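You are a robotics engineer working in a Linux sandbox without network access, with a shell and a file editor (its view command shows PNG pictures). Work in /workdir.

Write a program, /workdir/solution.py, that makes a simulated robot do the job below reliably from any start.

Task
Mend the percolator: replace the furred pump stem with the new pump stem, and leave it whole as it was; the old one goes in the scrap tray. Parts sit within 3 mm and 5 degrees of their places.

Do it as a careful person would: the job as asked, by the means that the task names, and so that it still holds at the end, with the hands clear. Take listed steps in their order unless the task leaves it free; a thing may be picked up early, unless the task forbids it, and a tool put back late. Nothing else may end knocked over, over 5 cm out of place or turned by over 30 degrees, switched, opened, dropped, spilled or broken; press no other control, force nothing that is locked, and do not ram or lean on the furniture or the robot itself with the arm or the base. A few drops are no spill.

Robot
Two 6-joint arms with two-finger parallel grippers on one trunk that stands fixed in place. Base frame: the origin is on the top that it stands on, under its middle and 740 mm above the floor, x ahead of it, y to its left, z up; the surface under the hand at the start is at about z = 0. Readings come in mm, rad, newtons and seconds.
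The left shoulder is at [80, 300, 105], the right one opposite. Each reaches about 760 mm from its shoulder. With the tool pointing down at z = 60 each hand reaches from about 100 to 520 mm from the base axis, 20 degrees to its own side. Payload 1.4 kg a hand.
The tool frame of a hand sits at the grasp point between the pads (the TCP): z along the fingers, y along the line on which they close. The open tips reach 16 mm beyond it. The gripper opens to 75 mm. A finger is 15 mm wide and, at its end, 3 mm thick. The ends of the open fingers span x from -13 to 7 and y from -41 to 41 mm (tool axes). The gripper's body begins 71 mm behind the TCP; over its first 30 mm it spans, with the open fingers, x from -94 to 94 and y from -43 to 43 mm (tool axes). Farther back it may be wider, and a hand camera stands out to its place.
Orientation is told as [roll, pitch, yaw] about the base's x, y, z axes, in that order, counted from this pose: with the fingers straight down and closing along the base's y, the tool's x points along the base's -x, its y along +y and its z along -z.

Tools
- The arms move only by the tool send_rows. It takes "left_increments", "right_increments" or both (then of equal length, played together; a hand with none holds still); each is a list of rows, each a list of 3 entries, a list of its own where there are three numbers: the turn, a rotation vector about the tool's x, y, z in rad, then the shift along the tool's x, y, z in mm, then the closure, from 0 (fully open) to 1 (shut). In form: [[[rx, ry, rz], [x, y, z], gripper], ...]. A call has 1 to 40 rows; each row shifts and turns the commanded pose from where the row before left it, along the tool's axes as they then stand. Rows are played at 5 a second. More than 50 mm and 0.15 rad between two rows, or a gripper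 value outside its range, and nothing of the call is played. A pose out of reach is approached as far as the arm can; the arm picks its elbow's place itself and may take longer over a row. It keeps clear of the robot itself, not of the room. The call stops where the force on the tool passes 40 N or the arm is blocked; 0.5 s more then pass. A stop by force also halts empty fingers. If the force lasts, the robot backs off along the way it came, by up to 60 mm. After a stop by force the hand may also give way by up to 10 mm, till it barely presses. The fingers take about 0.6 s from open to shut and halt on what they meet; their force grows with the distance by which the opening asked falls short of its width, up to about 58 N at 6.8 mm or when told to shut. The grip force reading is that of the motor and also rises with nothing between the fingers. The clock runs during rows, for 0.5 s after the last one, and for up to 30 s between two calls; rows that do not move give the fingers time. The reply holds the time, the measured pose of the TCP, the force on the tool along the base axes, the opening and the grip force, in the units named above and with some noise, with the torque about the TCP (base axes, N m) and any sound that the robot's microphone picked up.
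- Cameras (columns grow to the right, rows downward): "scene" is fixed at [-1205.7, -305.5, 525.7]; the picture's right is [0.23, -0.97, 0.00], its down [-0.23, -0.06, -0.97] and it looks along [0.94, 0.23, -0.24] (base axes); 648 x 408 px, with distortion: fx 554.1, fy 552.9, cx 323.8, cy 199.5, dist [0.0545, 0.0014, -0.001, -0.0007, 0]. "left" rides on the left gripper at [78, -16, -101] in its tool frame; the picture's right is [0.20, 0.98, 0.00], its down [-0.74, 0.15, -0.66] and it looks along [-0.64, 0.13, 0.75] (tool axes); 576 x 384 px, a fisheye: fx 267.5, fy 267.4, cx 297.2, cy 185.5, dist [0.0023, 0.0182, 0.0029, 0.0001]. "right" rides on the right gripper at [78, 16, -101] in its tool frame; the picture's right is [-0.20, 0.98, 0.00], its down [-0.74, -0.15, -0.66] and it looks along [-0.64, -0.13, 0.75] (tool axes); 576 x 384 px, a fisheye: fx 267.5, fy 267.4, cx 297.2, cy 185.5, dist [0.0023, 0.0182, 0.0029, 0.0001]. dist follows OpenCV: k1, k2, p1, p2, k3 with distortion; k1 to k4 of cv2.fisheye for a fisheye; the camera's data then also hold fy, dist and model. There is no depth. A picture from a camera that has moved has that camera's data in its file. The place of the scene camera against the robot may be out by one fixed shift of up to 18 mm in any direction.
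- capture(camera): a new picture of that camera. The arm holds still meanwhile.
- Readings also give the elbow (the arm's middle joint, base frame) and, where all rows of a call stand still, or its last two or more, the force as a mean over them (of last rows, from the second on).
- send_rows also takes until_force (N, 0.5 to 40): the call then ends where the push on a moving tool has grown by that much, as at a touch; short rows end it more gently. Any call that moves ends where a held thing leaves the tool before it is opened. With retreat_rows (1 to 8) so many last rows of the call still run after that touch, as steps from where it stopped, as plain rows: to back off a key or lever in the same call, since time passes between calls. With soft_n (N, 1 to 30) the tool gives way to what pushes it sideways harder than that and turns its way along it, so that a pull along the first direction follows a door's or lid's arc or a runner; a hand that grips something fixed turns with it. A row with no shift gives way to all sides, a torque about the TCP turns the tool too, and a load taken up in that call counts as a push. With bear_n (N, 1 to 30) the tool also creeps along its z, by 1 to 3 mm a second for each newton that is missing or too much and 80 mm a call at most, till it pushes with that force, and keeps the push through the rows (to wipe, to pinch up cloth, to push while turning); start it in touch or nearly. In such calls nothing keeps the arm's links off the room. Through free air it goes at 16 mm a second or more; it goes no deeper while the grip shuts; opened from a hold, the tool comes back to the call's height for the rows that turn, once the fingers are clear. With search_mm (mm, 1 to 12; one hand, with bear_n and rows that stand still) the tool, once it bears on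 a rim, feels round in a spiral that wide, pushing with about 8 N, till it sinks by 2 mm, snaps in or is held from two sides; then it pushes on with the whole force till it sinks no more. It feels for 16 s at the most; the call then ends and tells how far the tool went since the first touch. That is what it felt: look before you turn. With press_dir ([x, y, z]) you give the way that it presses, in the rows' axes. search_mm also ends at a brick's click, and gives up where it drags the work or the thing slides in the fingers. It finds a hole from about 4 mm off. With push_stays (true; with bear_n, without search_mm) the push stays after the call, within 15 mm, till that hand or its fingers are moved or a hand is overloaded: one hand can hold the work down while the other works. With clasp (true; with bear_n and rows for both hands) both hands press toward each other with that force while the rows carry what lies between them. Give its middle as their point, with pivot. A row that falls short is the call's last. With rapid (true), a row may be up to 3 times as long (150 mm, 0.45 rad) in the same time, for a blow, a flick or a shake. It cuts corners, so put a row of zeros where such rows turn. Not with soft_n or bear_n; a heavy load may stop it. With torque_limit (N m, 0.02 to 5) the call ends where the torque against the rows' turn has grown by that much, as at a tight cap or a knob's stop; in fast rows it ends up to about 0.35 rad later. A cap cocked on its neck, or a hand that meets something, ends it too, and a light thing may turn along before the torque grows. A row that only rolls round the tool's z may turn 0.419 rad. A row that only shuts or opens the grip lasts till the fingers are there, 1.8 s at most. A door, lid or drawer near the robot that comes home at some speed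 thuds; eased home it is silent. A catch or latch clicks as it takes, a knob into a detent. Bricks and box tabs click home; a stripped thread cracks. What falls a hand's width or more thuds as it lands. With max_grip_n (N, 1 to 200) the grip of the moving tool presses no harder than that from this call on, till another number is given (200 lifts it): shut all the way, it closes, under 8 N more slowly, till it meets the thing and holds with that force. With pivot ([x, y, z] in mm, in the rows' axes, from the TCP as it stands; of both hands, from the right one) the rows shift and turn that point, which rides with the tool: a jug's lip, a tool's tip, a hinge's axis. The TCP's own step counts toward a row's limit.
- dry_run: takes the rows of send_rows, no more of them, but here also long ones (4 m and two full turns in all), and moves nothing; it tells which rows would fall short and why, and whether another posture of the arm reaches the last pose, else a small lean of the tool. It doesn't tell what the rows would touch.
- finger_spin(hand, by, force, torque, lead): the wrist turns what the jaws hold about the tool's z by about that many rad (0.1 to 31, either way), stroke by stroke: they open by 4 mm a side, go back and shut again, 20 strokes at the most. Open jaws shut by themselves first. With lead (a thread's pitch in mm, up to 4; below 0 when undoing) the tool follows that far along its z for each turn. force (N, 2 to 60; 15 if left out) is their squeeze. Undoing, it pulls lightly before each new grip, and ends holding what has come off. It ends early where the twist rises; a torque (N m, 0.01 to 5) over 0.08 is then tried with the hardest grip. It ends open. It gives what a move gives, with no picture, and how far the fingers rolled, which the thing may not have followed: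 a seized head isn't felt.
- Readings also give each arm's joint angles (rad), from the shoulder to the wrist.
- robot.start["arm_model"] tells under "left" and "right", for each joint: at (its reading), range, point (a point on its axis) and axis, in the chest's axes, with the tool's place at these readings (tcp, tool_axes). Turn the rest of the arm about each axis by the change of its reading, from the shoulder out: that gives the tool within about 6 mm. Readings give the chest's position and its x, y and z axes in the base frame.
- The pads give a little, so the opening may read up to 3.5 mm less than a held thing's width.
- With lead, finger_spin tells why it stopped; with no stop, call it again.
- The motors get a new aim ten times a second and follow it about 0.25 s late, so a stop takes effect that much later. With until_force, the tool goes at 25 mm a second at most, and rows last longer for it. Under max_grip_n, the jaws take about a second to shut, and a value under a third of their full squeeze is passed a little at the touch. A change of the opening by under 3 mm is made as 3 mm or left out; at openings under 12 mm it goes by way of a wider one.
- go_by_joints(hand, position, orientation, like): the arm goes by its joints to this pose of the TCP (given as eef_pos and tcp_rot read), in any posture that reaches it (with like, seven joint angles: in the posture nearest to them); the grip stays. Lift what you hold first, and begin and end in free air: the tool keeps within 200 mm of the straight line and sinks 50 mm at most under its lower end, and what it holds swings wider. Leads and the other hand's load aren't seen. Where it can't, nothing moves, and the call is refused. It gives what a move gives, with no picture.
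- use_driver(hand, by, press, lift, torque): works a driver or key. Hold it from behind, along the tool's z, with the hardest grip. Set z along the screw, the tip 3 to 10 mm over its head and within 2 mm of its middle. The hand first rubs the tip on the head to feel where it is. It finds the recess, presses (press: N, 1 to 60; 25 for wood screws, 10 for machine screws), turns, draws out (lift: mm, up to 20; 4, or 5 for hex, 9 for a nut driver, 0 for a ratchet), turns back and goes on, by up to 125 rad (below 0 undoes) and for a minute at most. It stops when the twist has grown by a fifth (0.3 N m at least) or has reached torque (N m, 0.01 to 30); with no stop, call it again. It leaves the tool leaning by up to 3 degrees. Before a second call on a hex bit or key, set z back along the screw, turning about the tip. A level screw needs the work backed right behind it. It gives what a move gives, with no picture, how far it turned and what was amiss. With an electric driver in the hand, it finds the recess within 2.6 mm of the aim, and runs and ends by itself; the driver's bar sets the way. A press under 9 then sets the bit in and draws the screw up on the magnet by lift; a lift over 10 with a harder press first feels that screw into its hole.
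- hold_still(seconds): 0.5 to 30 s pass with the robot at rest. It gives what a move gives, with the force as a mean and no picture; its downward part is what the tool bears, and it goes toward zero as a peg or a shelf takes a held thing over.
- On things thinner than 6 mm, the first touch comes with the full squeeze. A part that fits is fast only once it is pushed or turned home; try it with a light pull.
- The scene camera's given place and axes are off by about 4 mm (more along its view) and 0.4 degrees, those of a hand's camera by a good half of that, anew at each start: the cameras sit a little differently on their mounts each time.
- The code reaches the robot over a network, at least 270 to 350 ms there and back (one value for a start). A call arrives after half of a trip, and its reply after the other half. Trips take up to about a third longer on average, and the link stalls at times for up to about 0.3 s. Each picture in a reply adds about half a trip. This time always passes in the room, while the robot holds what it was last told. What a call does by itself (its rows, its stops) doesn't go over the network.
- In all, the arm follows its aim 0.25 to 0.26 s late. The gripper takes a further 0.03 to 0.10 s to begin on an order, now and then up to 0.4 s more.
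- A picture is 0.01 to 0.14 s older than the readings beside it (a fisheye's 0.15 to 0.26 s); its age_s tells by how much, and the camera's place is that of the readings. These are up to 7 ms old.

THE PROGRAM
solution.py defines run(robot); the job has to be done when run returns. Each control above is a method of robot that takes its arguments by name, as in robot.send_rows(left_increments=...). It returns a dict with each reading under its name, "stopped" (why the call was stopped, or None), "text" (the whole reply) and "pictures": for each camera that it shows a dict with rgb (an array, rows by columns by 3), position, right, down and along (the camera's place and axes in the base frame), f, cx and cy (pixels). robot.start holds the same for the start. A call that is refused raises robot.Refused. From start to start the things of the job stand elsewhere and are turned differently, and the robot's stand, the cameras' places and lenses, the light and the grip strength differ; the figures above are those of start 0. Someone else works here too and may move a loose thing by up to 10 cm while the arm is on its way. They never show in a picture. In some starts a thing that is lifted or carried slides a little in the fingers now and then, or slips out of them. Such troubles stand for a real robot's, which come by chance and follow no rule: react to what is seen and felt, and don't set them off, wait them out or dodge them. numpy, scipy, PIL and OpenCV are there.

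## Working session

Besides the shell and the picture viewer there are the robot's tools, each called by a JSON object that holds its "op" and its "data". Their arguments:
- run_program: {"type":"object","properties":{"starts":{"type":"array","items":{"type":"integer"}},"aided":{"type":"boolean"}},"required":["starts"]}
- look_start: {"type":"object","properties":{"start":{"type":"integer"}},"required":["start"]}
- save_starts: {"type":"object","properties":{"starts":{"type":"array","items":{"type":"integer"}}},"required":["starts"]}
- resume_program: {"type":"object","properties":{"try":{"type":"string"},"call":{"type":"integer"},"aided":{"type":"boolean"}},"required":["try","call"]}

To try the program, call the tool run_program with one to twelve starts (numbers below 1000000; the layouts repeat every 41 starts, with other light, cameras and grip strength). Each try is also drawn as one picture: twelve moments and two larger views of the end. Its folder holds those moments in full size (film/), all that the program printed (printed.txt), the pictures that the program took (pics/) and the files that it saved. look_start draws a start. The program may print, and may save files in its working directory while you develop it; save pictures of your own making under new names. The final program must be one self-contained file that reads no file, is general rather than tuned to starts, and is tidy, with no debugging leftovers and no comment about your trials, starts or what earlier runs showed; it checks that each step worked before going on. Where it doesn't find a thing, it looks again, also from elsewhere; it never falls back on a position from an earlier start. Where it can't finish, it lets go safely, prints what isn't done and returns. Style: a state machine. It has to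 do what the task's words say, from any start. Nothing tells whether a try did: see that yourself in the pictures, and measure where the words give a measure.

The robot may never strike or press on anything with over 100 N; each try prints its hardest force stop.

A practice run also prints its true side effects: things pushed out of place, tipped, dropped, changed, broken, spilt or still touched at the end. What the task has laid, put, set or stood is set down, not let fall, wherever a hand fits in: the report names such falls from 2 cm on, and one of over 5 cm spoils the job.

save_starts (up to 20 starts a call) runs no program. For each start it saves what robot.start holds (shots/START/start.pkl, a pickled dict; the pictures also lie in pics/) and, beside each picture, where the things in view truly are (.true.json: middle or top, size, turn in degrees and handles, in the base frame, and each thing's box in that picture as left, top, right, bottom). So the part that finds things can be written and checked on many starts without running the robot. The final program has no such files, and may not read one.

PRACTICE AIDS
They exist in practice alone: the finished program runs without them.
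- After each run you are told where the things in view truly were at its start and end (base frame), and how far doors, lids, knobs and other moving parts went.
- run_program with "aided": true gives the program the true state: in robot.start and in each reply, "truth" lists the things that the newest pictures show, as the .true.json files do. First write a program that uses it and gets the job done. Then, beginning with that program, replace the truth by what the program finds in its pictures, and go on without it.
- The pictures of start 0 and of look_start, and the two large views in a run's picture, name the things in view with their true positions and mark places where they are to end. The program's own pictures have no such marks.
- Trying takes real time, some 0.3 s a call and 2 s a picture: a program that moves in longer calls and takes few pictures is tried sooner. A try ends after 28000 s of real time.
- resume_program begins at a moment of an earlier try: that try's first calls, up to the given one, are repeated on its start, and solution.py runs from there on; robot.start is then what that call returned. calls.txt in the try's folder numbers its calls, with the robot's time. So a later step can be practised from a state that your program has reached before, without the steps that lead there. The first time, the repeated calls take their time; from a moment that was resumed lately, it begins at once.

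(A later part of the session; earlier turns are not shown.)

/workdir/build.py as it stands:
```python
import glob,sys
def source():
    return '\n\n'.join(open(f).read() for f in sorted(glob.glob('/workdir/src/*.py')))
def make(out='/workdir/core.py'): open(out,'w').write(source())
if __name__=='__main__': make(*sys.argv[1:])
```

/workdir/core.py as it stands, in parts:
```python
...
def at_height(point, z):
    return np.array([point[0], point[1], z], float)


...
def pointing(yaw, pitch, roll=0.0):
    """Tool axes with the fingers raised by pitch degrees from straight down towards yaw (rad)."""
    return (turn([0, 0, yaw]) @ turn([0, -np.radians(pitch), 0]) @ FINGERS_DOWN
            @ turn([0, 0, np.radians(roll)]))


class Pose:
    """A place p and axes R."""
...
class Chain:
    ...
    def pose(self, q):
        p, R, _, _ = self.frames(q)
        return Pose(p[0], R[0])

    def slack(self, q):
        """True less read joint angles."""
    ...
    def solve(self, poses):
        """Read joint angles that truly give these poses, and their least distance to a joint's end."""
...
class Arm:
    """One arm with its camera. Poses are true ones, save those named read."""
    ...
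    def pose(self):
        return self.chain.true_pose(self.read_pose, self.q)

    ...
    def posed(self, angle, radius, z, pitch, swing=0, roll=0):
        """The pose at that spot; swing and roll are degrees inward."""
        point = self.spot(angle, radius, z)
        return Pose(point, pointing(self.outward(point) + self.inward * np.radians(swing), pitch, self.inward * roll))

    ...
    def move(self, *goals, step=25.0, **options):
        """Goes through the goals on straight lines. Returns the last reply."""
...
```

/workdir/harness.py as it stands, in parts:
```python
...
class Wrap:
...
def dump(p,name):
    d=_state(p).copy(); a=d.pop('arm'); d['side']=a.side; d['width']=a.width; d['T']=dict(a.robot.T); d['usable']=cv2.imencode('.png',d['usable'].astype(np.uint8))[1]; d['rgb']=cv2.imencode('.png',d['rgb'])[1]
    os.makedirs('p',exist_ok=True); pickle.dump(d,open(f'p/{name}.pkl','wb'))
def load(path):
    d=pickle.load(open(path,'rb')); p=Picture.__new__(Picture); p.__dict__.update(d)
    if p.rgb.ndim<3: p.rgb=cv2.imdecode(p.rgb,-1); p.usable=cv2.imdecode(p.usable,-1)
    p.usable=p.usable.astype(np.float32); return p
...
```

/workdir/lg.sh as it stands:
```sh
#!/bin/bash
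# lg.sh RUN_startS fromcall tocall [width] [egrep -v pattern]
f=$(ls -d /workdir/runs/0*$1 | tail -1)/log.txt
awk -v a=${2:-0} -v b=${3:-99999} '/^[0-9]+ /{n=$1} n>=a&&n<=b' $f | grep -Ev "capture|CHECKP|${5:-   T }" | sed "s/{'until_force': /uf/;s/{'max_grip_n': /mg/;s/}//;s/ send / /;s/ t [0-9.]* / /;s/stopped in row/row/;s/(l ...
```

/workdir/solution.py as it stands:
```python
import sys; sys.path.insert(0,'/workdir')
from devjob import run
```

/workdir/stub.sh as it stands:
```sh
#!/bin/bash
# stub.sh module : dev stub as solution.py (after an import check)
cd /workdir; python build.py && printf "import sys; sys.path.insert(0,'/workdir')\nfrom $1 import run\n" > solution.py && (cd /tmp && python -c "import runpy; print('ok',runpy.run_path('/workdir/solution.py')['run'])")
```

```bash
cd /workdir && ./lg.sh 21_start6 0 400 170 "   T |^[0-9]+ send . [0-9]+  t.*[0-9]$" | tail -120
```

```text
   fit_held SPREADER [395.3 478.2  45.8] lean [ 0.1 -0.2] q 0.88 err [ 0.3  1.2 -3.2] tilt 0
90 l 9 uf4 [389.8,482.1,29.9] F [-0.6,-0.3,0.4] w 19.5 26.3 row 8 TOUCH
== release call 90
== check call 92
   search_s SPREADER [399.  479.7  -6.5] lean [0. 0.] q 0.92 err [ 2.   1.7 -6.5] tilt 0
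   fit_stan SPREADER [399.8 480.2  -7.8] lean [ 0.3 -0.3] q 0.92 err [ 2.8  2.2 -7.8] tilt 0
== choose call 94
== approach call 94 left basket -> [250.1 629.2   0. ] pitch 30 swings [0. 0.]
   search_s POT [318.3 150.6  -6. ] lean [0. 0.] q 0.84 err [-1.2  1.7 -6. ] tilt 0
== grasp call 97
   fit_stan BASKET [316.9 150.7  71.1] lean [0.  0.2] q 0.65 err [-2.1  2.7 -3.9] tilt 0
101 l 10 uf5 [314.4,144.8,122.1] F [1.2,-1.1,1.5] w 36.9 0.2
102 l 4 mg30 [314.0,144.7,121.7] F [0.3,-0.1,0.4] w 12.6 28.0
== lift call 102
103 l 13 uf8 [312.9,145.0,199.1] F [-0.7,1.0,-0.7] w 12.6 28.3
   fit_held BASKET [316.3 150.7 149.2] lean [ 0.4 -0.3] q 0.89 err [-1.7  2.7 -2.8] tilt 1
== set_down call 104
   fit_held BASKET [249.7 627.5  43.3] lean [0.3 0.1] q 0.85 err [ 2.7  2.5 -1.7] tilt 0
108 l 9 uf4 [240.2,637.3,48.9] F [-0.4,-0.3,-0.5] w 12.6 28.3 row 7 TOUCH
== release call 108
== check call 110
   search_s BASKET [250.9 629.7  -2. ] lean [0. 0.] q 0.66 err [ 1.9  1.7 -2. ] tilt 0
   fit_stan BASKET [251.  630.5  -2.5] lean [ 0.2 -0.7] q 0.65 err [ 2.   2.5 -2.5] tilt 0
== choose call 112
== approach call 112 left furred stem -> [294.1   0.7   0. ] pitch 35 swings [0. 0.]
   search_s POT [318.4 150.3  -5.8] lean [0. 0.] q 0.83 err [-1.1  1.5 -5.8] tilt 0
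== grasp call 115
   fit_stan POT [317.4 150.9  -4.8] lean [0.5 0.1] q 0.73 err [-2.1  2.1 -4.8] tilt 0
   fit_stan STEM [316.8 151.2  -0.8] lean [0.  0.1] q 0.72 err [-2.2  2.2 -4.8] tilt 0
120 l 8 uf5 [314.6,144.9,134.2] F [0.3,-0.5,0.5] w 30.0 0.0
122 l 4 mg35 [316.1,144.7,134.9] F [-1.1,-1.0,0.6] w 5.7 33.5
== lift call 122
123 l 23 uf8 [313.0,144.2,266.6] F [-0.2,1.0,-1.2] w 5.7 33.5
   fit_held STEM [313.8 151.4 133.5] lean [-1.2  0.5] q 0.86 err [-2.2  2.4 -2.5] tilt 0
== set_down call 124
   fit_held STEM [292.3   0.8  44.7] lean [-0.  -0.2] q 0.90 err [-4.7  5.8 -1.3] tilt 2
128 l 9 uf4 [295.2,-15.5,133.1] F [-0.5,0.7,-0.1] w 5.7 33.3 row 6 TOUCH
== release call 128
== check call 130
   search_s STEM [293.6  -0.1  -1.4] lean [0. 0.] q 0.88 err [-6.4  4.9 -1.4] tilt 0
   fit_stan STEM [293.2   0.   -0.5] lean [-0.1  1.2] q 0.88 err [-6.8  5.  -0.5] tilt 0
== choose call 132
== approach call 132 left spring -> new stem pitch 35 swings [15.  0.]
   search_s STEM [292.5  -0.9  -0.8] lean [0. 0.] q 0.88 err [-7.5  4.1 -0.8] tilt 0
== grasp call 135
   fit_stan STEM [294.3  -1.6  -2.3] lean [-0.2  0.3] q 0.87 err [-5.7  3.4 -2.3] tilt 0
   fit_stan SPRING [293.8  -1.6  52.7] lean [0. 0.] q 0.53 err [-5.2  3.4 -2.3] tilt 0
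139 l 16 uf5 [286.4,-12.0,86.0] F [-0.5,-0.6,0.4] w 38.7 0.0
141 l 4 mg15 [286.5,-11.5,84.2] F [0.8,-0.1,0.5] w 13.2 15.8
== lift call 141
142 l 16 uf8 [284.1,-10.5,178.2] F [0.3,0.4,-1.2] w 13.2 16.2
   fit_held SPRING [291.6  -2.  147.3] lean [-0.2  0.1] q 0.44 err [-5.4  5.  -1.7] tilt 0
== align call 143
   fit_held SPRING [ 222.7 -152.   171.9] lean [-0.4 -0.6] q 0.44 err [-6.3  4.   3.9] tilt 1
   fit_stan STEM [ 209.  -117.7    1.3] lean [0.2 0.1] q 0.85 err [-7.   7.3  1.3] tilt 0
== seat call 145
152 l 40 uf3 [202.4,-129.6,169.8] F [0.8,-1.2,-0.2] w 13.2 16.1 row 7 TOUCH
153 l 40 uf3 [203.6,-131.1,170.4] F [0.3,1.2,-1.2] w 13.2 15.9 row 3 TOUCH
== align call 154
   fit_held SPRING [ 216.7 -144.4  169.6] lean [-0.6  0.7] q 0.33 err [-5.3  4.6  2.6] tilt 1
   fit_stan STEM [ 208.7 -116.1    2.3] lean [0.3 0.2] q 0.90 err [-7.3  8.9  2.3] tilt 0
== seat call 156
163 l 40 uf3 [201.8,-126.7,170.0] F [-1.0,0.9,-0.1] w 12.9 15.6 row 8 TOUCH
164 l 40 uf3 [199.4,-127.1,92.0] F [0.2,-0.3,1.1] w 12.9 15.9
165 l 4 uf3 [199.1,-128.5,87.2] F [0.0,1.0,0.1] w 12.9 16.1 row 4 TOUCH
== release call 165
== check call 167
   search_s STEM [ 208.9 -121.8   -2.1] lean [0. 0.] q 0.85 err [-4.1  3.2 -2.1] tilt 0
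   fit_stan STEM [ 209.5 -123.1   -4. ] lean [0.5 0.4] q 0.86 err [-3.5  1.9 -4. ] tilt 0
   fit_stan SPRING [ 209.1 -121.1   51. ] lean [-1.8  0.3] q 0.74 err [-2.9  2.9 -4. ] tilt 0
== choose call 169
== approach call 169 left new stem -> pot pitch 35 swings [0. 0.]
   search_s STEM [ 208.4 -121.9   -1.9] lean [0. 0.] q 0.86 err [-4.6  3.1 -1.9] tilt 0
== grasp call 172
   fit_stan STEM [ 207.4 -120.5   -1.7] lean [0.2 0.2] q 0.71 err [-5.6  4.5 -1.7] tilt 0
176 l 8 uf5 [201.3,-133.8,135.6] F [-0.8,1.2,-0.7] w 31.2 0.1
179 l 4 mg35 [200.1,-134.3,135.6] F [0.5,0.1,-0.1] w 5.7 33.1
== lift call 179
180 l 6 uf8 [198.7,-133.5,170.5] F [0.4,1.0,-1.4] w 5.7 33.3
   fit_held STEM [ 204.9 -120.5   36.3] lean [ 0.1 -0.5] q 0.85 err [-5.1  4.5  1.3] tilt 1
== align call 181
   fit_held STEM [273.4 175.6 129.8] lean [-2.7  1.7] q 0.87 err [ 0.4  2.6 -1.2] tilt 2
   fit_stan POT [319.5 150.7  -6.3] lean [0.3 0.1] q 0.78 err [ 0.1  1.8 -6.3] tilt 0
185 l 14 uf4 [317.1,143.7,157.9] F [0.2,-0.7,0.0] w 5.7 33.3
   fit_stan POT [317.  151.4  -4.2] lean [0.1 0. ] q 0.71 err [-2.5  2.6 -4.2] tilt 0
== seat call 186
193 l 11 uf3 [318.6,143.3,134.6] F [-1.3,0.7,0.0] w 5.7 33.1 row 8 TOUCH
== release call 193
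== check call 195
   search_s POT [318.8 150.7  -5.3] lean [0. 0.] q 0.85 err [-0.6  1.8 -5.3] tilt 0
   fit_stan POT [318.9 150.7  -5.6] lean [0.4 0. ] q 0.82 err [-0.5  1.9 -5.6] tilt 0
   fit_stan STEM [319.1 149.   -1.6] lean [0.2 0.5] q 0.51 err [-0.9  1.  -5.6] tilt 0
== choose call 197
== approach call 197 left basket -> new stem pitch 30 swings [0. 0.]
   search_s BASKET [251.6 629.9  -2.3] lean [0. 0.] q 0.63 err [ 2.6  1.9 -2.3] tilt 0
== grasp call 200
   fit_stan BASKET [251.6 629.2  -1.9] lean [ 0.4 -0.1] q 0.77 err [ 2.6  1.2 -1.9] tilt 0
204 l 6 uf5 [240.6,637.9,48.7] F [0.1,0.7,-0.2] w 36.0 0.1
205 l 4 mg30 [240.6,638.2,48.7] F [-0.6,0.3,0.4] w 12.6 26.7
== lift call 205
206 l 6 uf8 [240.2,637.7,81.9] F [0.7,-1.3,0.0] w 12.6 26.6
   fit_held BASKET [251.6 630.2  31.4] lean [0.2 0.4] q 0.82 err [ 2.6  2.2 -1.6] tilt 1
== align call 207
   fit_held BASKET [340.7 140.6 172.9] lean [0.1 1.1] q 0.81 err [-1.3  1.6 -3.1] tilt 1
   fit_stan POT [317.7 151.4  -5.2] lean [0.  0.1] q 0.93 err [-1.8  2.6 -5.2] tilt 0
   fit_stan STEM [318.  150.7  -1.2] lean [0. 0.] q 0.74 err [-2.   2.7 -5.2] tilt 0
== seat call 209
215 l 40 uf3 [316.1,144.2,121.5] F [-1.2,0.1,0.5] w 12.6 26.0 row 37 TOUCH
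== release call 215
== check call 217
   search_s POT [319.  150.8  -5.5] lean [0. 0.] q 0.84 err [-0.5  1.9 -5.5] tilt 0
   fit_stan BASKET [319.  150.1  71.5] lean [0.5 0.4] q 0.71 err [-2.   2.1 -3.5] tilt 0
== choose call 219
== approach call 219 left spreader plate -> new stem pitch 30 swings [0. 0.]
   search_s SPREADER [399.8 479.6  -7.1] lean [0. 0.] q 0.92 err [ 2.8  1.6 -7.1] tilt 0
== grasp call 222
   fit_stan SPREADER [405.7 483.3  -6.8] lean [0. 0.] q 0.05 err [31.7 64.3 -6.8] tilt 0
!!  grasp Trouble("the spreader plate isn't where it was")
== recover call 223
END 223 444.2
```

```bash
cd /workdir && python vf.py 21_start6 2 1 0 145 156 135:raw 169:raw 2>&1 | tail -3; ./lg.sh 21_start0 135 240 190 "   T " | tail -130 | cut -c1-190
```

```text
    d=pickle.load(open(path,'rb')); p=Picture.__new__(Picture); p.__dict__.update(d)
                  ~~~~^^^^^^^^^^^
FileNotFoundError: [Errno 2] No such file or directory: '/workdir/runs/021_start6/p/135.pkl'
136 l 2  [93.2,-82.6,132.9] F [-0.6,-1.0,-0.1] w 29.8 0.0
137 l 5  [93.5,-81.9,177.3] F [0.2,1.1,-1.0] w 29.8 0.1
== check call 137
138 l 11  [95.8,53.3,191.2] F [0.0,-0.9,-0.1] w 74.8 0.0
   search_s STEM [ 96.9 -77.6   0.5] lean [0. 0.] q 0.77 err [-1.1  1.4  0.5] tilt 0
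   fit_stan STEM [ 96.2 -78.4   0.5] lean [1.4 1.7] q 0.84 err [-1.8  0.6  0.5] tilt 0
== choose call 139
== approach call 139 left spring -> new stem pitch 35 swings [0. 0.]
140 l 1  [92.8,55.9,192.1] F [0.4,-0.8,-0.7] w 74.8 0.1
   search_s STEM [ 96.  -77.8   0.9] lean [0. 0.] q 0.81 err [-2.   1.2  0.9] tilt 0
142 l 13  [88.3,-73.7,175.2] F [0.3,-1.7,0.9] w 74.8 0.1
== grasp call 142
   fit_stan STEM [ 96.6 -78.5   2.3] lean [0.9 0.4] q 0.77 err [-1.4  0.5  2.3] tilt 0
   fit_stan SPRING [ 97.8 -77.   57.3] lean [0. 0.] q 0.57 err [-0.2  2.   2.3] tilt 0
144 l 1  [90.4,-72.9,176.8] F [0.5,0.1,-0.1] w 39.2 0.1
145 l 1  [90.9,-72.8,175.9] F [0.6,-1.0,-0.9] w 36.0 0.1
146 l 16 uf5 [89.8,-74.2,85.5] F [-0.7,-1.0,0.6] w 36.0 0.0
147 l 1  [91.5,-75.2,82.6] F [0.1,-0.4,-0.4] w 36.0 0.1
148 l 1  [91.8,-75.4,83.5] F [-0.1,-1.4,-0.5] w 36.0 0.1
149 l 1  [91.1,-75.8,83.5] F [-1.5,0.5,-1.2] w 36.0 0.1
150 l 1  [91.1,-75.8,83.6] F [-0.2,0.4,0.2] w 36.0 0.2
151 l 4 mg15 [90.8,-75.5,84.5] F [0.9,0.1,0.1] w 13.0 16.2
== lift call 151
152 l 16 uf8 [90.8,-73.4,179.7] F [0.4,1.3,-0.9] w 13.0 16.8
   fit_held SPRING [ 96.  -78.5 155.7] lean [-0.  -0.2] q 0.38 err [2.  0.5 4.7] tilt 1
== align call 153
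154 l 8  [147.8,19.8,193.5] F [0.1,-0.7,1.2] w 13.0 16.6
   fit_held SPRING [152.5  15.  170. ] lean [ 0.1 -0.1] q 0.44 err [1.5 0.  3. ] tilt 1
   fit_stan STEM [147.   46.3   2.7] lean [0.2 0.1] q 0.69 err [-1.   4.3  2.7] tilt 0
== seat call 155
156 l 4  [139.7,48.8,179.7] F [0.8,-0.7,0.4] w 13.0 17.0
157 l 2  [140.2,48.9,172.2] F [0.8,-0.3,0.4] w 13.0 16.7
158 l 1  [140.0,49.1,172.1] F [0.9,-0.3,0.1] w 13.0 16.3
159 l 1  [140.0,49.3,170.8] F [0.1,-0.6,-0.1] w 13.0 16.3
160 l 1  [140.0,48.9,171.3] F [-0.8,0.1,0.0] w 13.0 16.4
161 l 40 uf3 [140.2,47.5,162.6] F [-0.9,0.2,-0.3] w 13.0 16.1 row 7 TOUCH
162 l 40 uf3 [140.5,46.6,162.6] F [-0.2,0.7,-0.1] w 13.0 15.9 row 2 TOUCH
163 l 3  [140.9,45.7,178.6] F [0.0,0.0,-0.7] w 13.0 16.2
== align call 163
164 l 2  [147.8,24.4,195.0] F [-0.7,0.8,-1.0] w 13.0 16.3
   fit_held SPRING [153.2  19.3 171.9] lean [-0.   0.2] q 0.44 err [1.2 0.3 2.9] tilt 2
   fit_stan STEM [145.3  47.1   3.8] lean [0.2 0.1] q 0.78 err [-2.7  5.1  3.8] tilt 0
== seat call 165
166 l 4  [138.5,48.0,178.9] F [0.6,-1.0,0.1] w 13.0 16.4
167 l 2  [138.2,49.0,171.1] F [0.1,-0.2,0.6] w 13.0 16.4
168 l 1  [138.9,49.1,171.9] F [-0.5,0.1,-1.0] w 13.0 16.2
169 l 1  [138.7,49.5,172.4] F [-1.1,-0.7,-1.0] w 13.0 16.4
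170 l 1  [138.7,49.5,172.4] F [0.1,0.8,0.5] w 13.0 15.8
171 l 1  [137.7,49.5,172.8] F [0.1,-0.1,0.7] w 13.0 15.8
172 l 40 uf3 [138.0,48.6,162.5] F [-0.2,1.0,-0.5] w 13.0 16.3 row 8 TOUCH
173 l 40 uf3 [138.2,48.5,162.4] F [-0.3,0.5,0.3] w 13.0 16.4 row 3 TOUCH
174 l 4  [138.0,48.6,181.4] F [0.5,-0.4,-0.9] w 13.0 16.7
== align call 174
175 l 2  [145.0,26.1,197.1] F [0.8,0.5,-1.1] w 13.0 16.0
   fit_held SPRING [150.4  20.7 174.3] lean [0.2 0.9] q 0.44 err [ 1.4 -0.3  3.3] tilt 2
   fit_stan STEM [145.   48.1   4.7] lean [0.3 0.2] q 0.75 err [-3.   6.1  4.7] tilt 0
== seat call 176
177 l 3  [137.5,48.9,181.8] F [0.5,-1.0,0.6] w 13.0 16.8
178 l 2  [137.8,48.5,173.8] F [-0.3,0.7,1.3] w 13.0 16.9
179 l 1  [138.6,48.3,174.0] F [0.2,-0.1,0.0] w 13.0 16.1
180 l 1  [139.3,48.8,174.0] F [-1.1,0.0,0.2] w 13.0 16.1
181 l 1  [138.6,49.1,172.9] F [-0.5,0.4,-0.8] w 13.0 16.5
182 l 1  [138.5,48.3,173.5] F [0.2,0.4,0.4] w 13.0 16.3
183 l 40 uf3 [138.6,47.2,162.3] F [-0.3,-0.3,-0.3] w 13.0 16.4 row 8 TOUCH
184 l 40 uf3 [139.6,45.6,162.3] F [0.1,0.2,-0.4] w 13.0 16.1 row 3 TOUCH
185 l 4  [139.2,44.8,182.6] F [-0.9,1.1,-0.6] w 13.0 15.8
== align call 185
186 l 2  [145.1,27.5,198.9] F [0.6,0.5,-1.3] w 13.0 16.9
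   fit_held SPRING [151.8  21.9 175.8] lean [0.3 1.9] q 0.22 err [ 2.8 -0.1  2.8] tilt 3
   fit_stan STEM [145.   48.8   5.4] lean [0.3 0.2] q 0.74 err [-3.   6.8  5.4] tilt 0
== seat call 187
188 l 4  [136.9,53.8,182.1] F [0.5,-0.7,0.5] w 13.0 16.1
189 l 2  [136.6,53.6,174.5] F [0.1,-1.2,0.9] w 13.0 15.7
190 l 1  [137.1,53.6,174.2] F [0.7,-0.5,0.0] w 13.0 16.5
191 l 40 uf3 [137.7,52.5,162.0] F [-0.9,0.7,-0.9] w 13.0 16.2 row 9 TOUCH
192 l 40 uf3 [139.3,50.2,162.2] F [-0.9,0.0,-1.1] w 13.0 16.3 row 3 TOUCH
193 l 4  [140.3,49.4,183.2] F [-0.4,0.8,-0.6] w 13.0 16.5
== align call 193
194 l 2  [146.5,28.9,199.9] F [0.2,0.2,-1.1] w 13.0 16.9
   fit_held SPRING [151.9  22.2 177.4] lean [0.4 4.1] q 0.44 err [ 0.9 -0.8  3.4] tilt 5
   fit_stan STEM [143.4  50.5   6.7] lean [0.2 0.1] q 0.70 err [-4.6  8.5  6.7] tilt 0
== seat call 195
196 l 4  [139.8,53.9,183.2] F [-0.1,-1.0,0.5] w 13.0 16.2
197 l 3  [139.2,53.4,175.2] F [0.0,0.1,0.7] w 13.0 16.3
198 l 1  [139.3,53.6,175.6] F [-0.1,-0.7,-0.3] w 13.0 16.6
199 l 1  [138.7,54.3,176.2] F [-0.2,-0.4,0.5] w 13.0 16.3
200 l 40 uf3 [138.9,51.4,161.4] F [-0.1,-0.1,0.1] w 13.0 15.7 row 10 TOUCH
201 l 40 uf3 [139.3,49.7,161.8] F [0.1,-0.5,0.0] w 13.0 16.2 row 4 TOUCH
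202 l 5  [139.4,51.3,185.2] F [-0.1,0.0,-0.9] w 13.0 16.2
== align call 202
203 l 2  [143.4,33.1,204.2] F [0.3,0.8,-0.8] w 13.0 16.2
   fit_held SPRING [149.3  25.1 181.5] lean [0.5 8.9] q 0.33 err [ 1.3 -0.9  3.5] tilt 9
   fit_stan STEM [143.4  51.2   6.2] lean [0.2 0.1] q 0.60 err [-4.6 10.2  6.2] tilt 0
== seat call 204
205 l 4  [134.6,54.5,183.2] F [-0.4,-0.2,0.7] w 13.0 16.0
206 l 2  [134.6,53.2,176.6] F [0.3,-0.7,-0.2] w 13.0 16.5
207 l 1  [133.7,53.5,176.0] F [1.0,-0.4,1.0] w 13.0 15.9
208 l 40 uf3 [133.5,41.4,96.9] F [0.0,0.5,0.3] w 13.0 16.1
209 l 8 uf3 [134.4,38.0,80.7] F [-0.7,-0.7,0.8] w 13.0 15.9
== release call 209
210 l 2  [134.3,37.9,80.8] F [0.6,0.5,0.5] w 37.0 0.1
211 l 10  [134.6,53.9,169.7] F [-0.2,0.0,-0.6] w 37.0 0.1
== check call 211
212 l 5  [129.3,133.4,175.9] F [-0.1,0.1,-0.2] w 75.0 0.0
   search_s STEM [158.6  25.9  -1.5] lean [0. 0.] q 0.77 err [-0.4 -2.1 -1.5] tilt 0
   fit_stan STEM [158.8  25.6  -1.9] lean [0.8 0.4] q 0.77 err [-0.2 -2.4 -1.9] tilt 0
   fit_stan SPRING [164.   28.   53.1] lean [1.  0.2] q 0.19 err [68.  12.  56.1] tilt 90
== choose call 213
== approach call 213 left new stem -> pot pitch 35 swings [0. 0.]
214 l 2  [139.5,113.9,179.0] F [0.2,-0.3,0.8] w 75.0 0.1
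   search_s STEM [157.2  25.4  -2.6] lean [0. 0.] q 0.73 err [-1.8 -2.6 -2.6] tilt 0
216 l 6  [151.9,25.6,175.5] F [0.0,0.5,0.6] w 75.0 0.0
== grasp call 216
   fit_stan STEM [157.2  29.4  -0.3] lean [0.4 0.2] q 0.62 err [-1.8  1.4 -0.3] tilt 0
218 l 1  [151.9,29.1,176.2] F [-0.6,0.2,-0.2] w 58.2 0.2
219 l 1  [152.3,28.9,173.5] F [0.3,0.4,-0.5] w 43.2 0.0
220 l 8 uf5 [151.0,22.5,131.3] F [-0.1,-1.3,0.7] w 31.2 0.0
221 l 1  [152.3,25.8,129.7] F [0.0,-0.4,0.5] w 31.2 0.0
222 l 1  [152.3,27.2,130.2] F [0.3,-0.5,-0.2] w 31.2 0.0
223 l 1  [152.3,27.2,130.2] F [1.0,-1.4,0.8] w 31.2 0.1
224 l 1  [151.6,28.2,129.6] F [-0.9,-0.1,-0.1] w 31.2 0.1
225 l 4 mg35 [151.5,28.7,129.2] F [0.7,-0.6,-0.5] w 5.8 35.8
== lift call 225
226 l 6 uf8 [151.3,35.5,162.6] F [0.1,-0.3,-0.3] w 5.8 35.5
   fit_held STEM [148.   34.5  37.8] lean [ 0.1 -1.3] q 0.47 err [-5.   2.5  4.8] tilt 2
== align call 227
228 l 22  [351.5,209.4,232.8] F [-0.6,0.2,-0.2] w 5.8 35.7
!!  align Trouble("the left arm didn't get through")
== recover call 228
END 228 421.3
```

```bash
cd /workdir && cat > exp7.py <<'E'
from harness import *
def run(robot):
    W=Wrap(robot); a=Arm(W,'left'); D=[]
    print(np.degrees(a.chain.limits).round().tolist())
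    def rec(tag):
        off=a.chain.offsets
        qc=a.chain.solve([a.command])[0][0]; qc=qc+a.chain.slack(qc)[0]
        D.append((tag,qc,a.q.copy(),a.command.p.copy(),a.read_pose.p.copy(),a.force.copy()))
    a.move(Pose(at_height(a.pose.p-[25,0,0],165),pointing(0,15)),a.posed(-40,260,200,35))
    for r in (260,400):
        a.move(a.posed(-40,r,200,35)); rec('s')
        for z in list(range(192,100,-8))+list(range(112,200,8)):
            a.move(a.posed(-40,r,z,35),step=3); rec('z')
        for d in [2,4,6,8,10,8,6,4,2,0,-2,-4]:
            a.move(a.posed(-40,r+d,192,35)); rec('r')
        for d in [.4,.8,1.2,1.6,1.2,.8,.4,0,-.4]:
            a.move(a.posed(-40+d,r-4,192,35)); rec('a')
    pickle.dump(D,open('fr.pkl','wb'))
E
./stub.sh exp7
```

```text
ok <function run at 0x7f4c7e0a05e0>
```

{"op": "run_program", "data": {"starts": [0,6,8], "aided": true}}

```text
start 0: the program ran to its end; ended at 117 s after 91 calls; force stops 0; side effects: none; picture: runs/022_start0/film.png
truly, at the start (base frame, mm): percolator pot middle [403.0, 161.0, 63.0], turned -125.0 degrees; spreader plate middle [406.0, 166.0, 122.0], turned -125.0 degrees; percolator lid middle [406.0, 166.0, 143.0], turned -125.0 degrees; furred pump stem middle [406.0, 166.0, 73.0], turned -125.0 degrees; perc scrap top [212.0, -141.0, 4.0], turned -135.0 degrees; coffee can middle [297.0, -509.0, 70.0], turned -145.0 degrees; scrap tray middle [212.0, -141.0, 14.0], turned -135.0 degrees; percolator leaflet middle [580.0, -101.0, 133.0], turned -141.0 degrees
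truly, at the end (base frame, mm): percolator pot middle [403.0, 161.0, 63.0], turned -125.0 degrees; spreader plate middle [406.0, 166.0, 122.0], turned -125.0 degrees; percolator lid middle [406.0, 166.0, 143.0], turned -125.0 degrees; furred pump stem middle [406.0, 166.0, 73.0], turned -125.0 degrees; perc scrap top [212.0, -141.0, 4.0], turned -135.0 degrees; coffee can middle [297.0, -509.0, 70.0], turned -145.0 degrees; scrap tray middle [212.0, -141.0, 14.0], turned -135.0 degrees; percolator leaflet middle [580.0, -101.0, 133.0], turned -141.0 degrees
[[-148.0, 173.0], [-88.0, 118.0], [2.0, 175.0], [-88.0, 88.0], [2.0, 178.0], [-118.0, 118.0]]

start 6: the program ran to its end; ended at 117 s after 91 calls; force stops 0; side effects: none; picture: runs/022_start6/film.png
truly, at the start (base frame, mm): percolator pot middle [321.0, 145.0, 63.0], turned -55.0 degrees; new pump stem middle [216.0, -125.0, 69.0], turned 72.0 degrees; percolator lid middle [318.0, 150.0, 143.0], turned -55.0 degrees; perc scrap top [400.0, -200.0, 4.0], turned -90.0 degrees; scrap tray middle [400.0, -200.0, 14.0], turned -90.0 degrees; percolator leaflet middle [588.0, 142.0, 133.0], turned -98.0 degrees; coffee can middle [720.0, -400.0, 70.0], turned -100.0 degrees
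truly, at the end (base frame, mm): percolator pot middle [321.0, 145.0, 63.0], turned -55.0 degrees; new pump stem middle [216.0, -125.0, 69.0], turned 72.0 degrees; percolator lid middle [318.0, 150.0, 143.0], turned -55.0 degrees; perc scrap top [400.0, -200.0, 4.0], turned -90.0 degrees; scrap tray middle [400.0, -200.0, 14.0], turned -90.0 degrees; coffee can middle [720.0, -400.0, 70.0], turned -100.0 degrees
[[-148.0, 173.0], [-88.0, 118.0], [2.0, 175.0], [-88.0, 88.0], [2.0, 178.0], [-118.0, 118.0]]

start 8: the program ran to its end; ended at 120 s after 91 calls; force stops 0; side effects: none; picture: runs/022_start8/film.png
truly, at the start (base frame, mm): percolator pot middle [209.0, -25.0, 63.0], turned -102.0 degrees; new pump stem middle [238.0, -204.0, 69.0], turned 86.0 degrees; percolator lid middle [211.0, -19.0, 143.0], turned -102.0 degrees; perc scrap top [400.0, -300.0, 4.0], turned -90.0 degrees; scrap tray middle [400.0, -300.0, 14.0], turned -90.0 degrees; percolator leaflet middle [540.0, 48.0, 133.0], turned -107.0 degrees; coffee can middle [720.0, -500.0, 70.0], turned -100.0 degrees
truly, at the end (base frame, mm): percolator pot middle [209.0, -25.0, 63.0], turned -102.0 degrees; new pump stem middle [238.0, -204.0, 69.0], turned 86.0 degrees; percolator lid middle [211.0, -19.0, 143.0], turned -102.0 degrees; perc scrap top [400.0, -300.0, 4.0], turned -90.0 degrees; scrap tray middle [400.0, -300.0, 14.0], turned -90.0 degrees; percolator leaflet middle [540.0, 48.0, 133.0], turned -107.0 degrees; coffee can middle [720.0, -500.0, 70.0], turned -100.0 degrees
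[[-148.0, 173.0], [-88.0, 118.0], [2.0, 175.0], [-88.0, 88.0], [2.0, 178.0], [-118.0, 118.0]]
```

```bash
cd /workdir && cat > t_fr.py <<'E'
from harness import *
import matplotlib
E
python -c "import matplotlib" ; python - <<'E'
import pickle,numpy as np
np.set_printoptions(suppress=True,linewidth=200,precision=2)
for s in (0,):
    D=pickle.load(open(f'/workdir/runs/022_start{s}/fr.pkl','rb'))
    pq=None
    for i,(tag,qc,q,c,p,f) in enumerate(D):
        if i<46 or i%2: print(tag,np.degrees(qc-(pq if pq is not None else qc)).round(1),np.degrees(q-qc),(p-c).round(1))
        pq=qc
E
```

```text
s [0. 0. 0. 0. 0. 0.] [-0.21  0.13  0.14 -0.01 -0.1  -0.11] [-0.8  0.3 -1.3]
z [ 0.  -0.5  2.2 -1.7 -0.   0. ] [-0.21  0.22 -0.25  0.3  -0.1  -0.16] [-0.6  0.2 -0.1]
z [ 0.  -0.4  2.1 -1.7 -0.   0. ] [-0.1   0.26 -0.25  0.27 -0.22 -0.16] [0.  0.3 0.1]
z [ 0.  -0.4  2.1 -1.7 -0.   0. ] [-0.1   0.36 -0.27  0.07 -0.22 -0.28] [ 0.5  0.7 -0.4]
z [ 0.  -0.3  2.  -1.7 -0.   0. ] [-0.1   0.31 -0.08  0.05 -0.22 -0.28] [ 0.4  0.7 -0.2]
z [ 0.  -0.3  2.  -1.7  0.   0. ] [-0.27  0.32 -0.31  0.15 -0.28 -0.28] [0.2 1.1 0.4]
z [ 0.  -0.2  2.  -1.7  0.   0. ] [-0.21  0.27 -0.28  0.22 -0.28 -0.28] [ 0.2  0.8 -0. ]
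z [ 0.  -0.2  1.9 -1.7  0.   0. ] [-0.1   0.47 -0.32  0.12 -0.28 -0.28] [0.8 0.7 0.1]
z [ 0.  -0.1  1.9 -1.8  0.   0. ] [-0.21  0.38 -0.32  0.11 -0.28 -0.28] [ 0.2  0.9 -0.4]
z [ 0.  -0.1  1.9 -1.8  0.   0. ] [-0.27  0.46 -0.24  0.06 -0.28 -0.28] [ 0.2  0.7 -0.3]
z [-0.  -0.   1.8 -1.8 -0.  -0. ] [-0.1   0.48 -0.52  0.2  -0.28 -0.28] [1.  0.9 0.4]
z [-0.   0.   1.8 -1.8 -0.  -0. ] [-0.1   0.44 -0.32  0.09 -0.28 -0.28] [ 0.8  0.7 -0.2]
z [-0.   0.1  1.8 -1.9 -0.  -0. ] [-0.1   0.57 -0.48  0.06 -0.28 -0.16] [1.3 1.  0.7]
z [ 0.  -0.1 -1.8  1.9  0.   0. ] [-0.1   0.67 -0.2  -0.31 -0.28 -0.16] [ 1.9  1.2 -0.5]
z [ 0.  -0.  -1.8  1.8  0.   0. ] [-0.21  0.48 -0.12 -0.31 -0.28 -0.16] [ 0.9  1.2 -0.9]
z [ 0.   0.  -1.8  1.8  0.   0. ] [-0.1   0.46 -0.07 -0.4  -0.28 -0.16] [ 1.5  1.  -0.9]
z [-0.   0.1 -1.9  1.8 -0.  -0. ] [-0.1   0.38 -0.1  -0.29 -0.28 -0.16] [ 1.2  0.9 -0.8]
z [-0.   0.1 -1.9  1.8 -0.  -0. ] [ 0.02  0.35 -0.09 -0.16 -0.22 -0.16] [ 1.4  0.5 -0.1]
z [-0.   0.2 -1.9  1.7 -0.  -0. ] [-0.21  0.33 -0.28 -0.13 -0.22 -0.16] [0.8 1.2 0.3]
z [-0.   0.2 -2.   1.7 -0.  -0. ] [-0.1   0.2  -0.03 -0.25 -0.22 -0.16] [ 0.9  0.7 -0.1]
z [-0.   0.3 -2.   1.7 -0.  -0. ] [ 0.02  0.13  0.09 -0.35 -0.1  -0.11] [ 1.1  0.5 -0.4]
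z [-0.   0.3 -2.   1.7  0.  -0. ] [-0.1   0.08  0.13 -0.33 -0.22 -0.11] [ 0.7  0.8 -0.7]
z [-0.   0.4 -2.1  1.7  0.  -0. ] [-0.1   0.08  0.03 -0.25 -0.22 -0.11] [ 0.4  0.7 -0.1]
z [-0.   0.4 -2.1  1.7  0.  -0. ] [-0.1   0.04  0.04 -0.1  -0.1  -0.11] [ 0.4  0.2 -0. ]
r [ 0.   0.4 -0.2 -0.2  0.   0. ] [ 0.02 -0.09  0.22 -0.03 -0.1  -0.11] [-0.4 -0.7 -0.2]
r [ 0.   0.4 -0.2 -0.2  0.   0. ] [ 0.13 -0.11  0.12  0.14  0.01 -0.11] [-0.4 -1.3 -0.5]
r [ 0.   0.4 -0.2 -0.2  0.   0. ] [ 0.13 -0.13  0.31  0.03 -0.1  -0.11] [-0.5 -1.1 -1.3]
r [ 0.   0.4 -0.3 -0.2  0.   0. ] [ 0.13  0.08  0.05  0.2  -0.1  -0.11] [-0.1 -0.7 -0.6]
r [ 0.   0.4 -0.3 -0.2  0.   0. ] [ 0.02  0.01  0.02  0.03 -0.1  -0.11] [ 0.2 -0.4  0.1]
r [-0.  -0.4  0.3  0.2 -0.  -0. ] [-0.1   0.25 -0.18 -0.14 -0.1  -0.11] [ 0.7  0.8 -0.3]
r [-0.  -0.4  0.3  0.2 -0.  -0. ] [ 0.02  0.16 -0.09 -0.2  -0.1  -0.11] [1.  0.9 0.3]
r [-0.  -0.4  0.2  0.2 -0.  -0. ] [ 0.13  0.18 -0.16 -0.14 -0.1  -0.11] [1.3 0.8 0.6]
r [-0.  -0.4  0.2  0.2 -0.  -0. ] [-0.1   0.2  -0.18 -0.15 -0.1  -0.11] [0.7 0.9 0.7]
r [-0.  -0.4  0.2  0.2 -0.  -0. ] [ 0.02  0.16 -0.02 -0.1  -0.1  -0.11] [ 0.8  0.4 -0.2]
r [-0.  -0.4  0.2  0.2 -0.  -0. ] [ 0.02  0.18 -0.09 -0.23 -0.1  -0.11] [0.9 0.8 0.1]
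r [-0.  -0.4  0.2  0.2 -0.  -0. ] [-0.1   0.08 -0.09 -0.07 -0.1  -0.16] [0.4 1.  0.6]
a [ 0.4 -0.   0.   0.   0.   0. ] [ 0.02  0.08 -0.09 -0.07  0.01  0.12] [0.5 0.7 0.6]
a [ 0.4  0.  -0.  -0.  -0.  -0. ] [-0.1  -0.03 -0.09 -0.07 -0.1  -0.11] [0.2 0.6 1. ]
a [ 0.4 -0.   0.  -0.   0.   0. ] [-0.1  -0.03 -0.03 -0.07 -0.1  -0.11] [0.  0.5 0.2]
a [ 0.4  0.  -0.   0.  -0.  -0. ] [-0.09 -0.03 -0.03 -0.07 -0.1  -0.11] [-0.   0.4  0.5]
a [-0.4 -0.   0.  -0.   0.   0. ] [ 0.13 -0.15 -0.03 -0.07  0.01  0.12] [ 0.4 -0.3  0.8]
a [-0.4  0.  -0.   0.  -0.  -0. ] [ 0.02 -0.15  0.19 -0.07 -0.22 -0.16] [-0.2 -0.  -0.3]
a [-0.4 -0.   0.   0.   0.   0. ] [ 0.13 -0.15  0.19 -0.07  0.01  0.01] [ 0.3 -0.7  0. ]
a [-0.4  0.   0.  -0.  -0.  -0. ] [ 0.19 -0.03  0.08 -0.07  0.12  0.12] [ 0.7 -0.5 -0.3]
a [-0.4  0.  -0.   0.   0.   0. ] [ 0.19 -0.03 -0.09 -0.02  0.12  0.12] [ 0.9 -0.3  0.9]
s [  0.4  31.  -28.1  -3.1   0.    0. ] [-0.1   0.15  0.   -0.08 -0.11  0.01] [-0.2  0.5 -0.2]
z [-0.  -0.3  2.2 -1.9 -0.  -0. ] [-0.1   0.19 -0.16  0.21 -0.11 -0.11] [-0.3  0.6 -0.5]
z [ 0.  -0.2  2.  -1.8  0.   0. ] [ 0.01  0.34 -0.4   0.25 -0.11 -0.11] [ 0.7  0.4 -0.2]
z [ 0.  -0.1  1.9 -1.8  0.   0. ] [ 0.01  0.31 -0.49  0.19 -0.11 -0.11] [0.8 0.7 0.4]
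z [ 0.   0.   1.8 -1.8 -0.   0. ] [ 0.01  0.29 -0.38  0.21 -0.22 -0.11] [0.5 0.3 0.4]
z [-0.   0.1  1.7 -1.8 -0.  -0. ] [-0.1   0.28 -0.37  0.28 -0.22 -0.11] [0.6 0.7 0.5]
z [-0.   0.3  1.6 -1.8 -0.   0. ] [ 0.01  0.39 -0.61  0.4  -0.22 -0.11] [1.2 1.1 0.8]
z [ 0.  -0.2 -1.6  1.8  0.   0. ] [-0.1   0.45 -0.49  0.05 -0.22 -0.11] [1.5 1.2 0.1]
z [ 0.  -0.1 -1.7  1.8  0.  -0. ] [ 0.01  0.4  -0.49  0.04 -0.11 -0.11] [1.6 1.1 0.5]
z [-0.   0.  -1.8  1.8 -0.  -0. ] [ 0.01  0.31 -0.26  0.02 -0.11 -0.11] [ 1.2  0.9 -0.2]
z [-0.   0.1 -2.   1.8 -0.  -0. ] [ 0.01  0.22 -0.4   0.02 -0.11  0.01] [1.5 0.5 0.8]
z [ 0.   0.2 -2.1  1.9 -0.  -0. ] [ 0.13  0.08 -0.16  0.04  0.01  0.01] [0.7 0.3 0.6]
r [ 0.   0.4 -0.5  0.1  0.   0. ] [ 0.01  0.07  0.01 -0.18 -0.11  0.01] [ 0.5  0.5 -0.2]
r [ 0.   0.4 -0.5  0.1  0.   0. ] [ 0.01  0.04  0.06 -0.14 -0.11  0.01] [ 0.3  0.3 -0.1]
r [ 0.   0.4 -0.5  0.1  0.   0. ] [ 0.01 -0.06 -0.1  -0.05 -0.11  0.01] [0.3 0.1 1. ]
r [-0.  -0.4  0.5 -0.1 -0.  -0. ] [ 0.01  0.15 -0.17  0.15 -0.11  0.01] [ 0.1  0.1 -0.1]
r [-0.  -0.4  0.5 -0.1 -0.  -0. ] [ 0.01  0.24 -0.27  0.27 -0.11  0.01] [0.2 0.1 0.1]
r [-0.  -0.4  0.5 -0.1 -0.  -0. ] [ 0.01  0.21 -0.19  0.21 -0.11  0.01] [ 0.1  0.  -0.4]
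a [ 0.4  0.  -0.   0.   0.   0. ] [-0.1   0.2  -0.28  0.26  0.01  0.12] [-0.2  0.6 -0.3]
a [ 0.4 -0.   0.   0.   0.   0. ] [-0.1   0.26 -0.4   0.26 -0.11  0.01] [-0.1  0.6  0.2]
a [-0.4  0.  -0.   0.   0.   0. ] [ 0.02  0.26 -0.28  0.38  0.01  0.12] [ 0.5 -0.4 -0.2]
a [-0.4 -0.   0.  -0.   0.  -0. ] [ 0.19  0.08 -0.05 -0.02 -0.11  0.12] [ 1.4 -1.1 -0.3]
a [-0.4  0.  -0.   0.   0.   0. ] [ 0.18  0.08  0.   -0.02  0.01  0.12] [ 1.1 -0.6 -0.3]Traceback (most recent call last):
  File "<string>", line 1, in <module>
    import matplotlib
ModuleNotFoundError: No module named 'matplotlib'
```

```bash
cd /workdir; ls runs/021_start6/p | tr '\n' ' '; python vf.py 21_start6 4 5 70 145:SPRING 145:raw 169:SPRING 136:SPRING 21_start0/155:SPRING 21_start0/155:raw 21_start8/152:SPRING 21_start8/152:raw
```

```text
104.pkl 106.pkl 112.pkl 114.pkl 116.pkl 124.pkl 126.pkl 132.pkl 134.pkl 136.pkl 143.pkl 145.pkl 156.pkl 169.pkl 171.pkl 173.pkl 181.pkl 183.pkl 186.pkl 197.pkl 199.pkl 201.pkl 207.pkl 209.pkl 219.pkl 221.pkl 223.pkl 25.pkl 27.pkl 29.pkl 31.pkl 33.pkl 35.pkl 37.pkl 39.pkl 41.pkl 43.pkl 47.pkl 53.pkl 55.pkl 62.pkl 68.pkl 74.pkl 76.pkl 78.pkl 86.pkl 88.pkl 94.pkl 96.pkl 98.pkl sl0.pkl sl1.pkl sl2.pkl sl3.pkl sl4.pkl sl5.pkl sl6.pkl sl7.pkl sl8.pkl sl9.pkl sr0.pkl sr1.pkl sr2.pkl sr3.pkl sr4.pkl sr5.pkl sr6.pkl sr7.pkl sr8.pkl sr9.pkl 
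```

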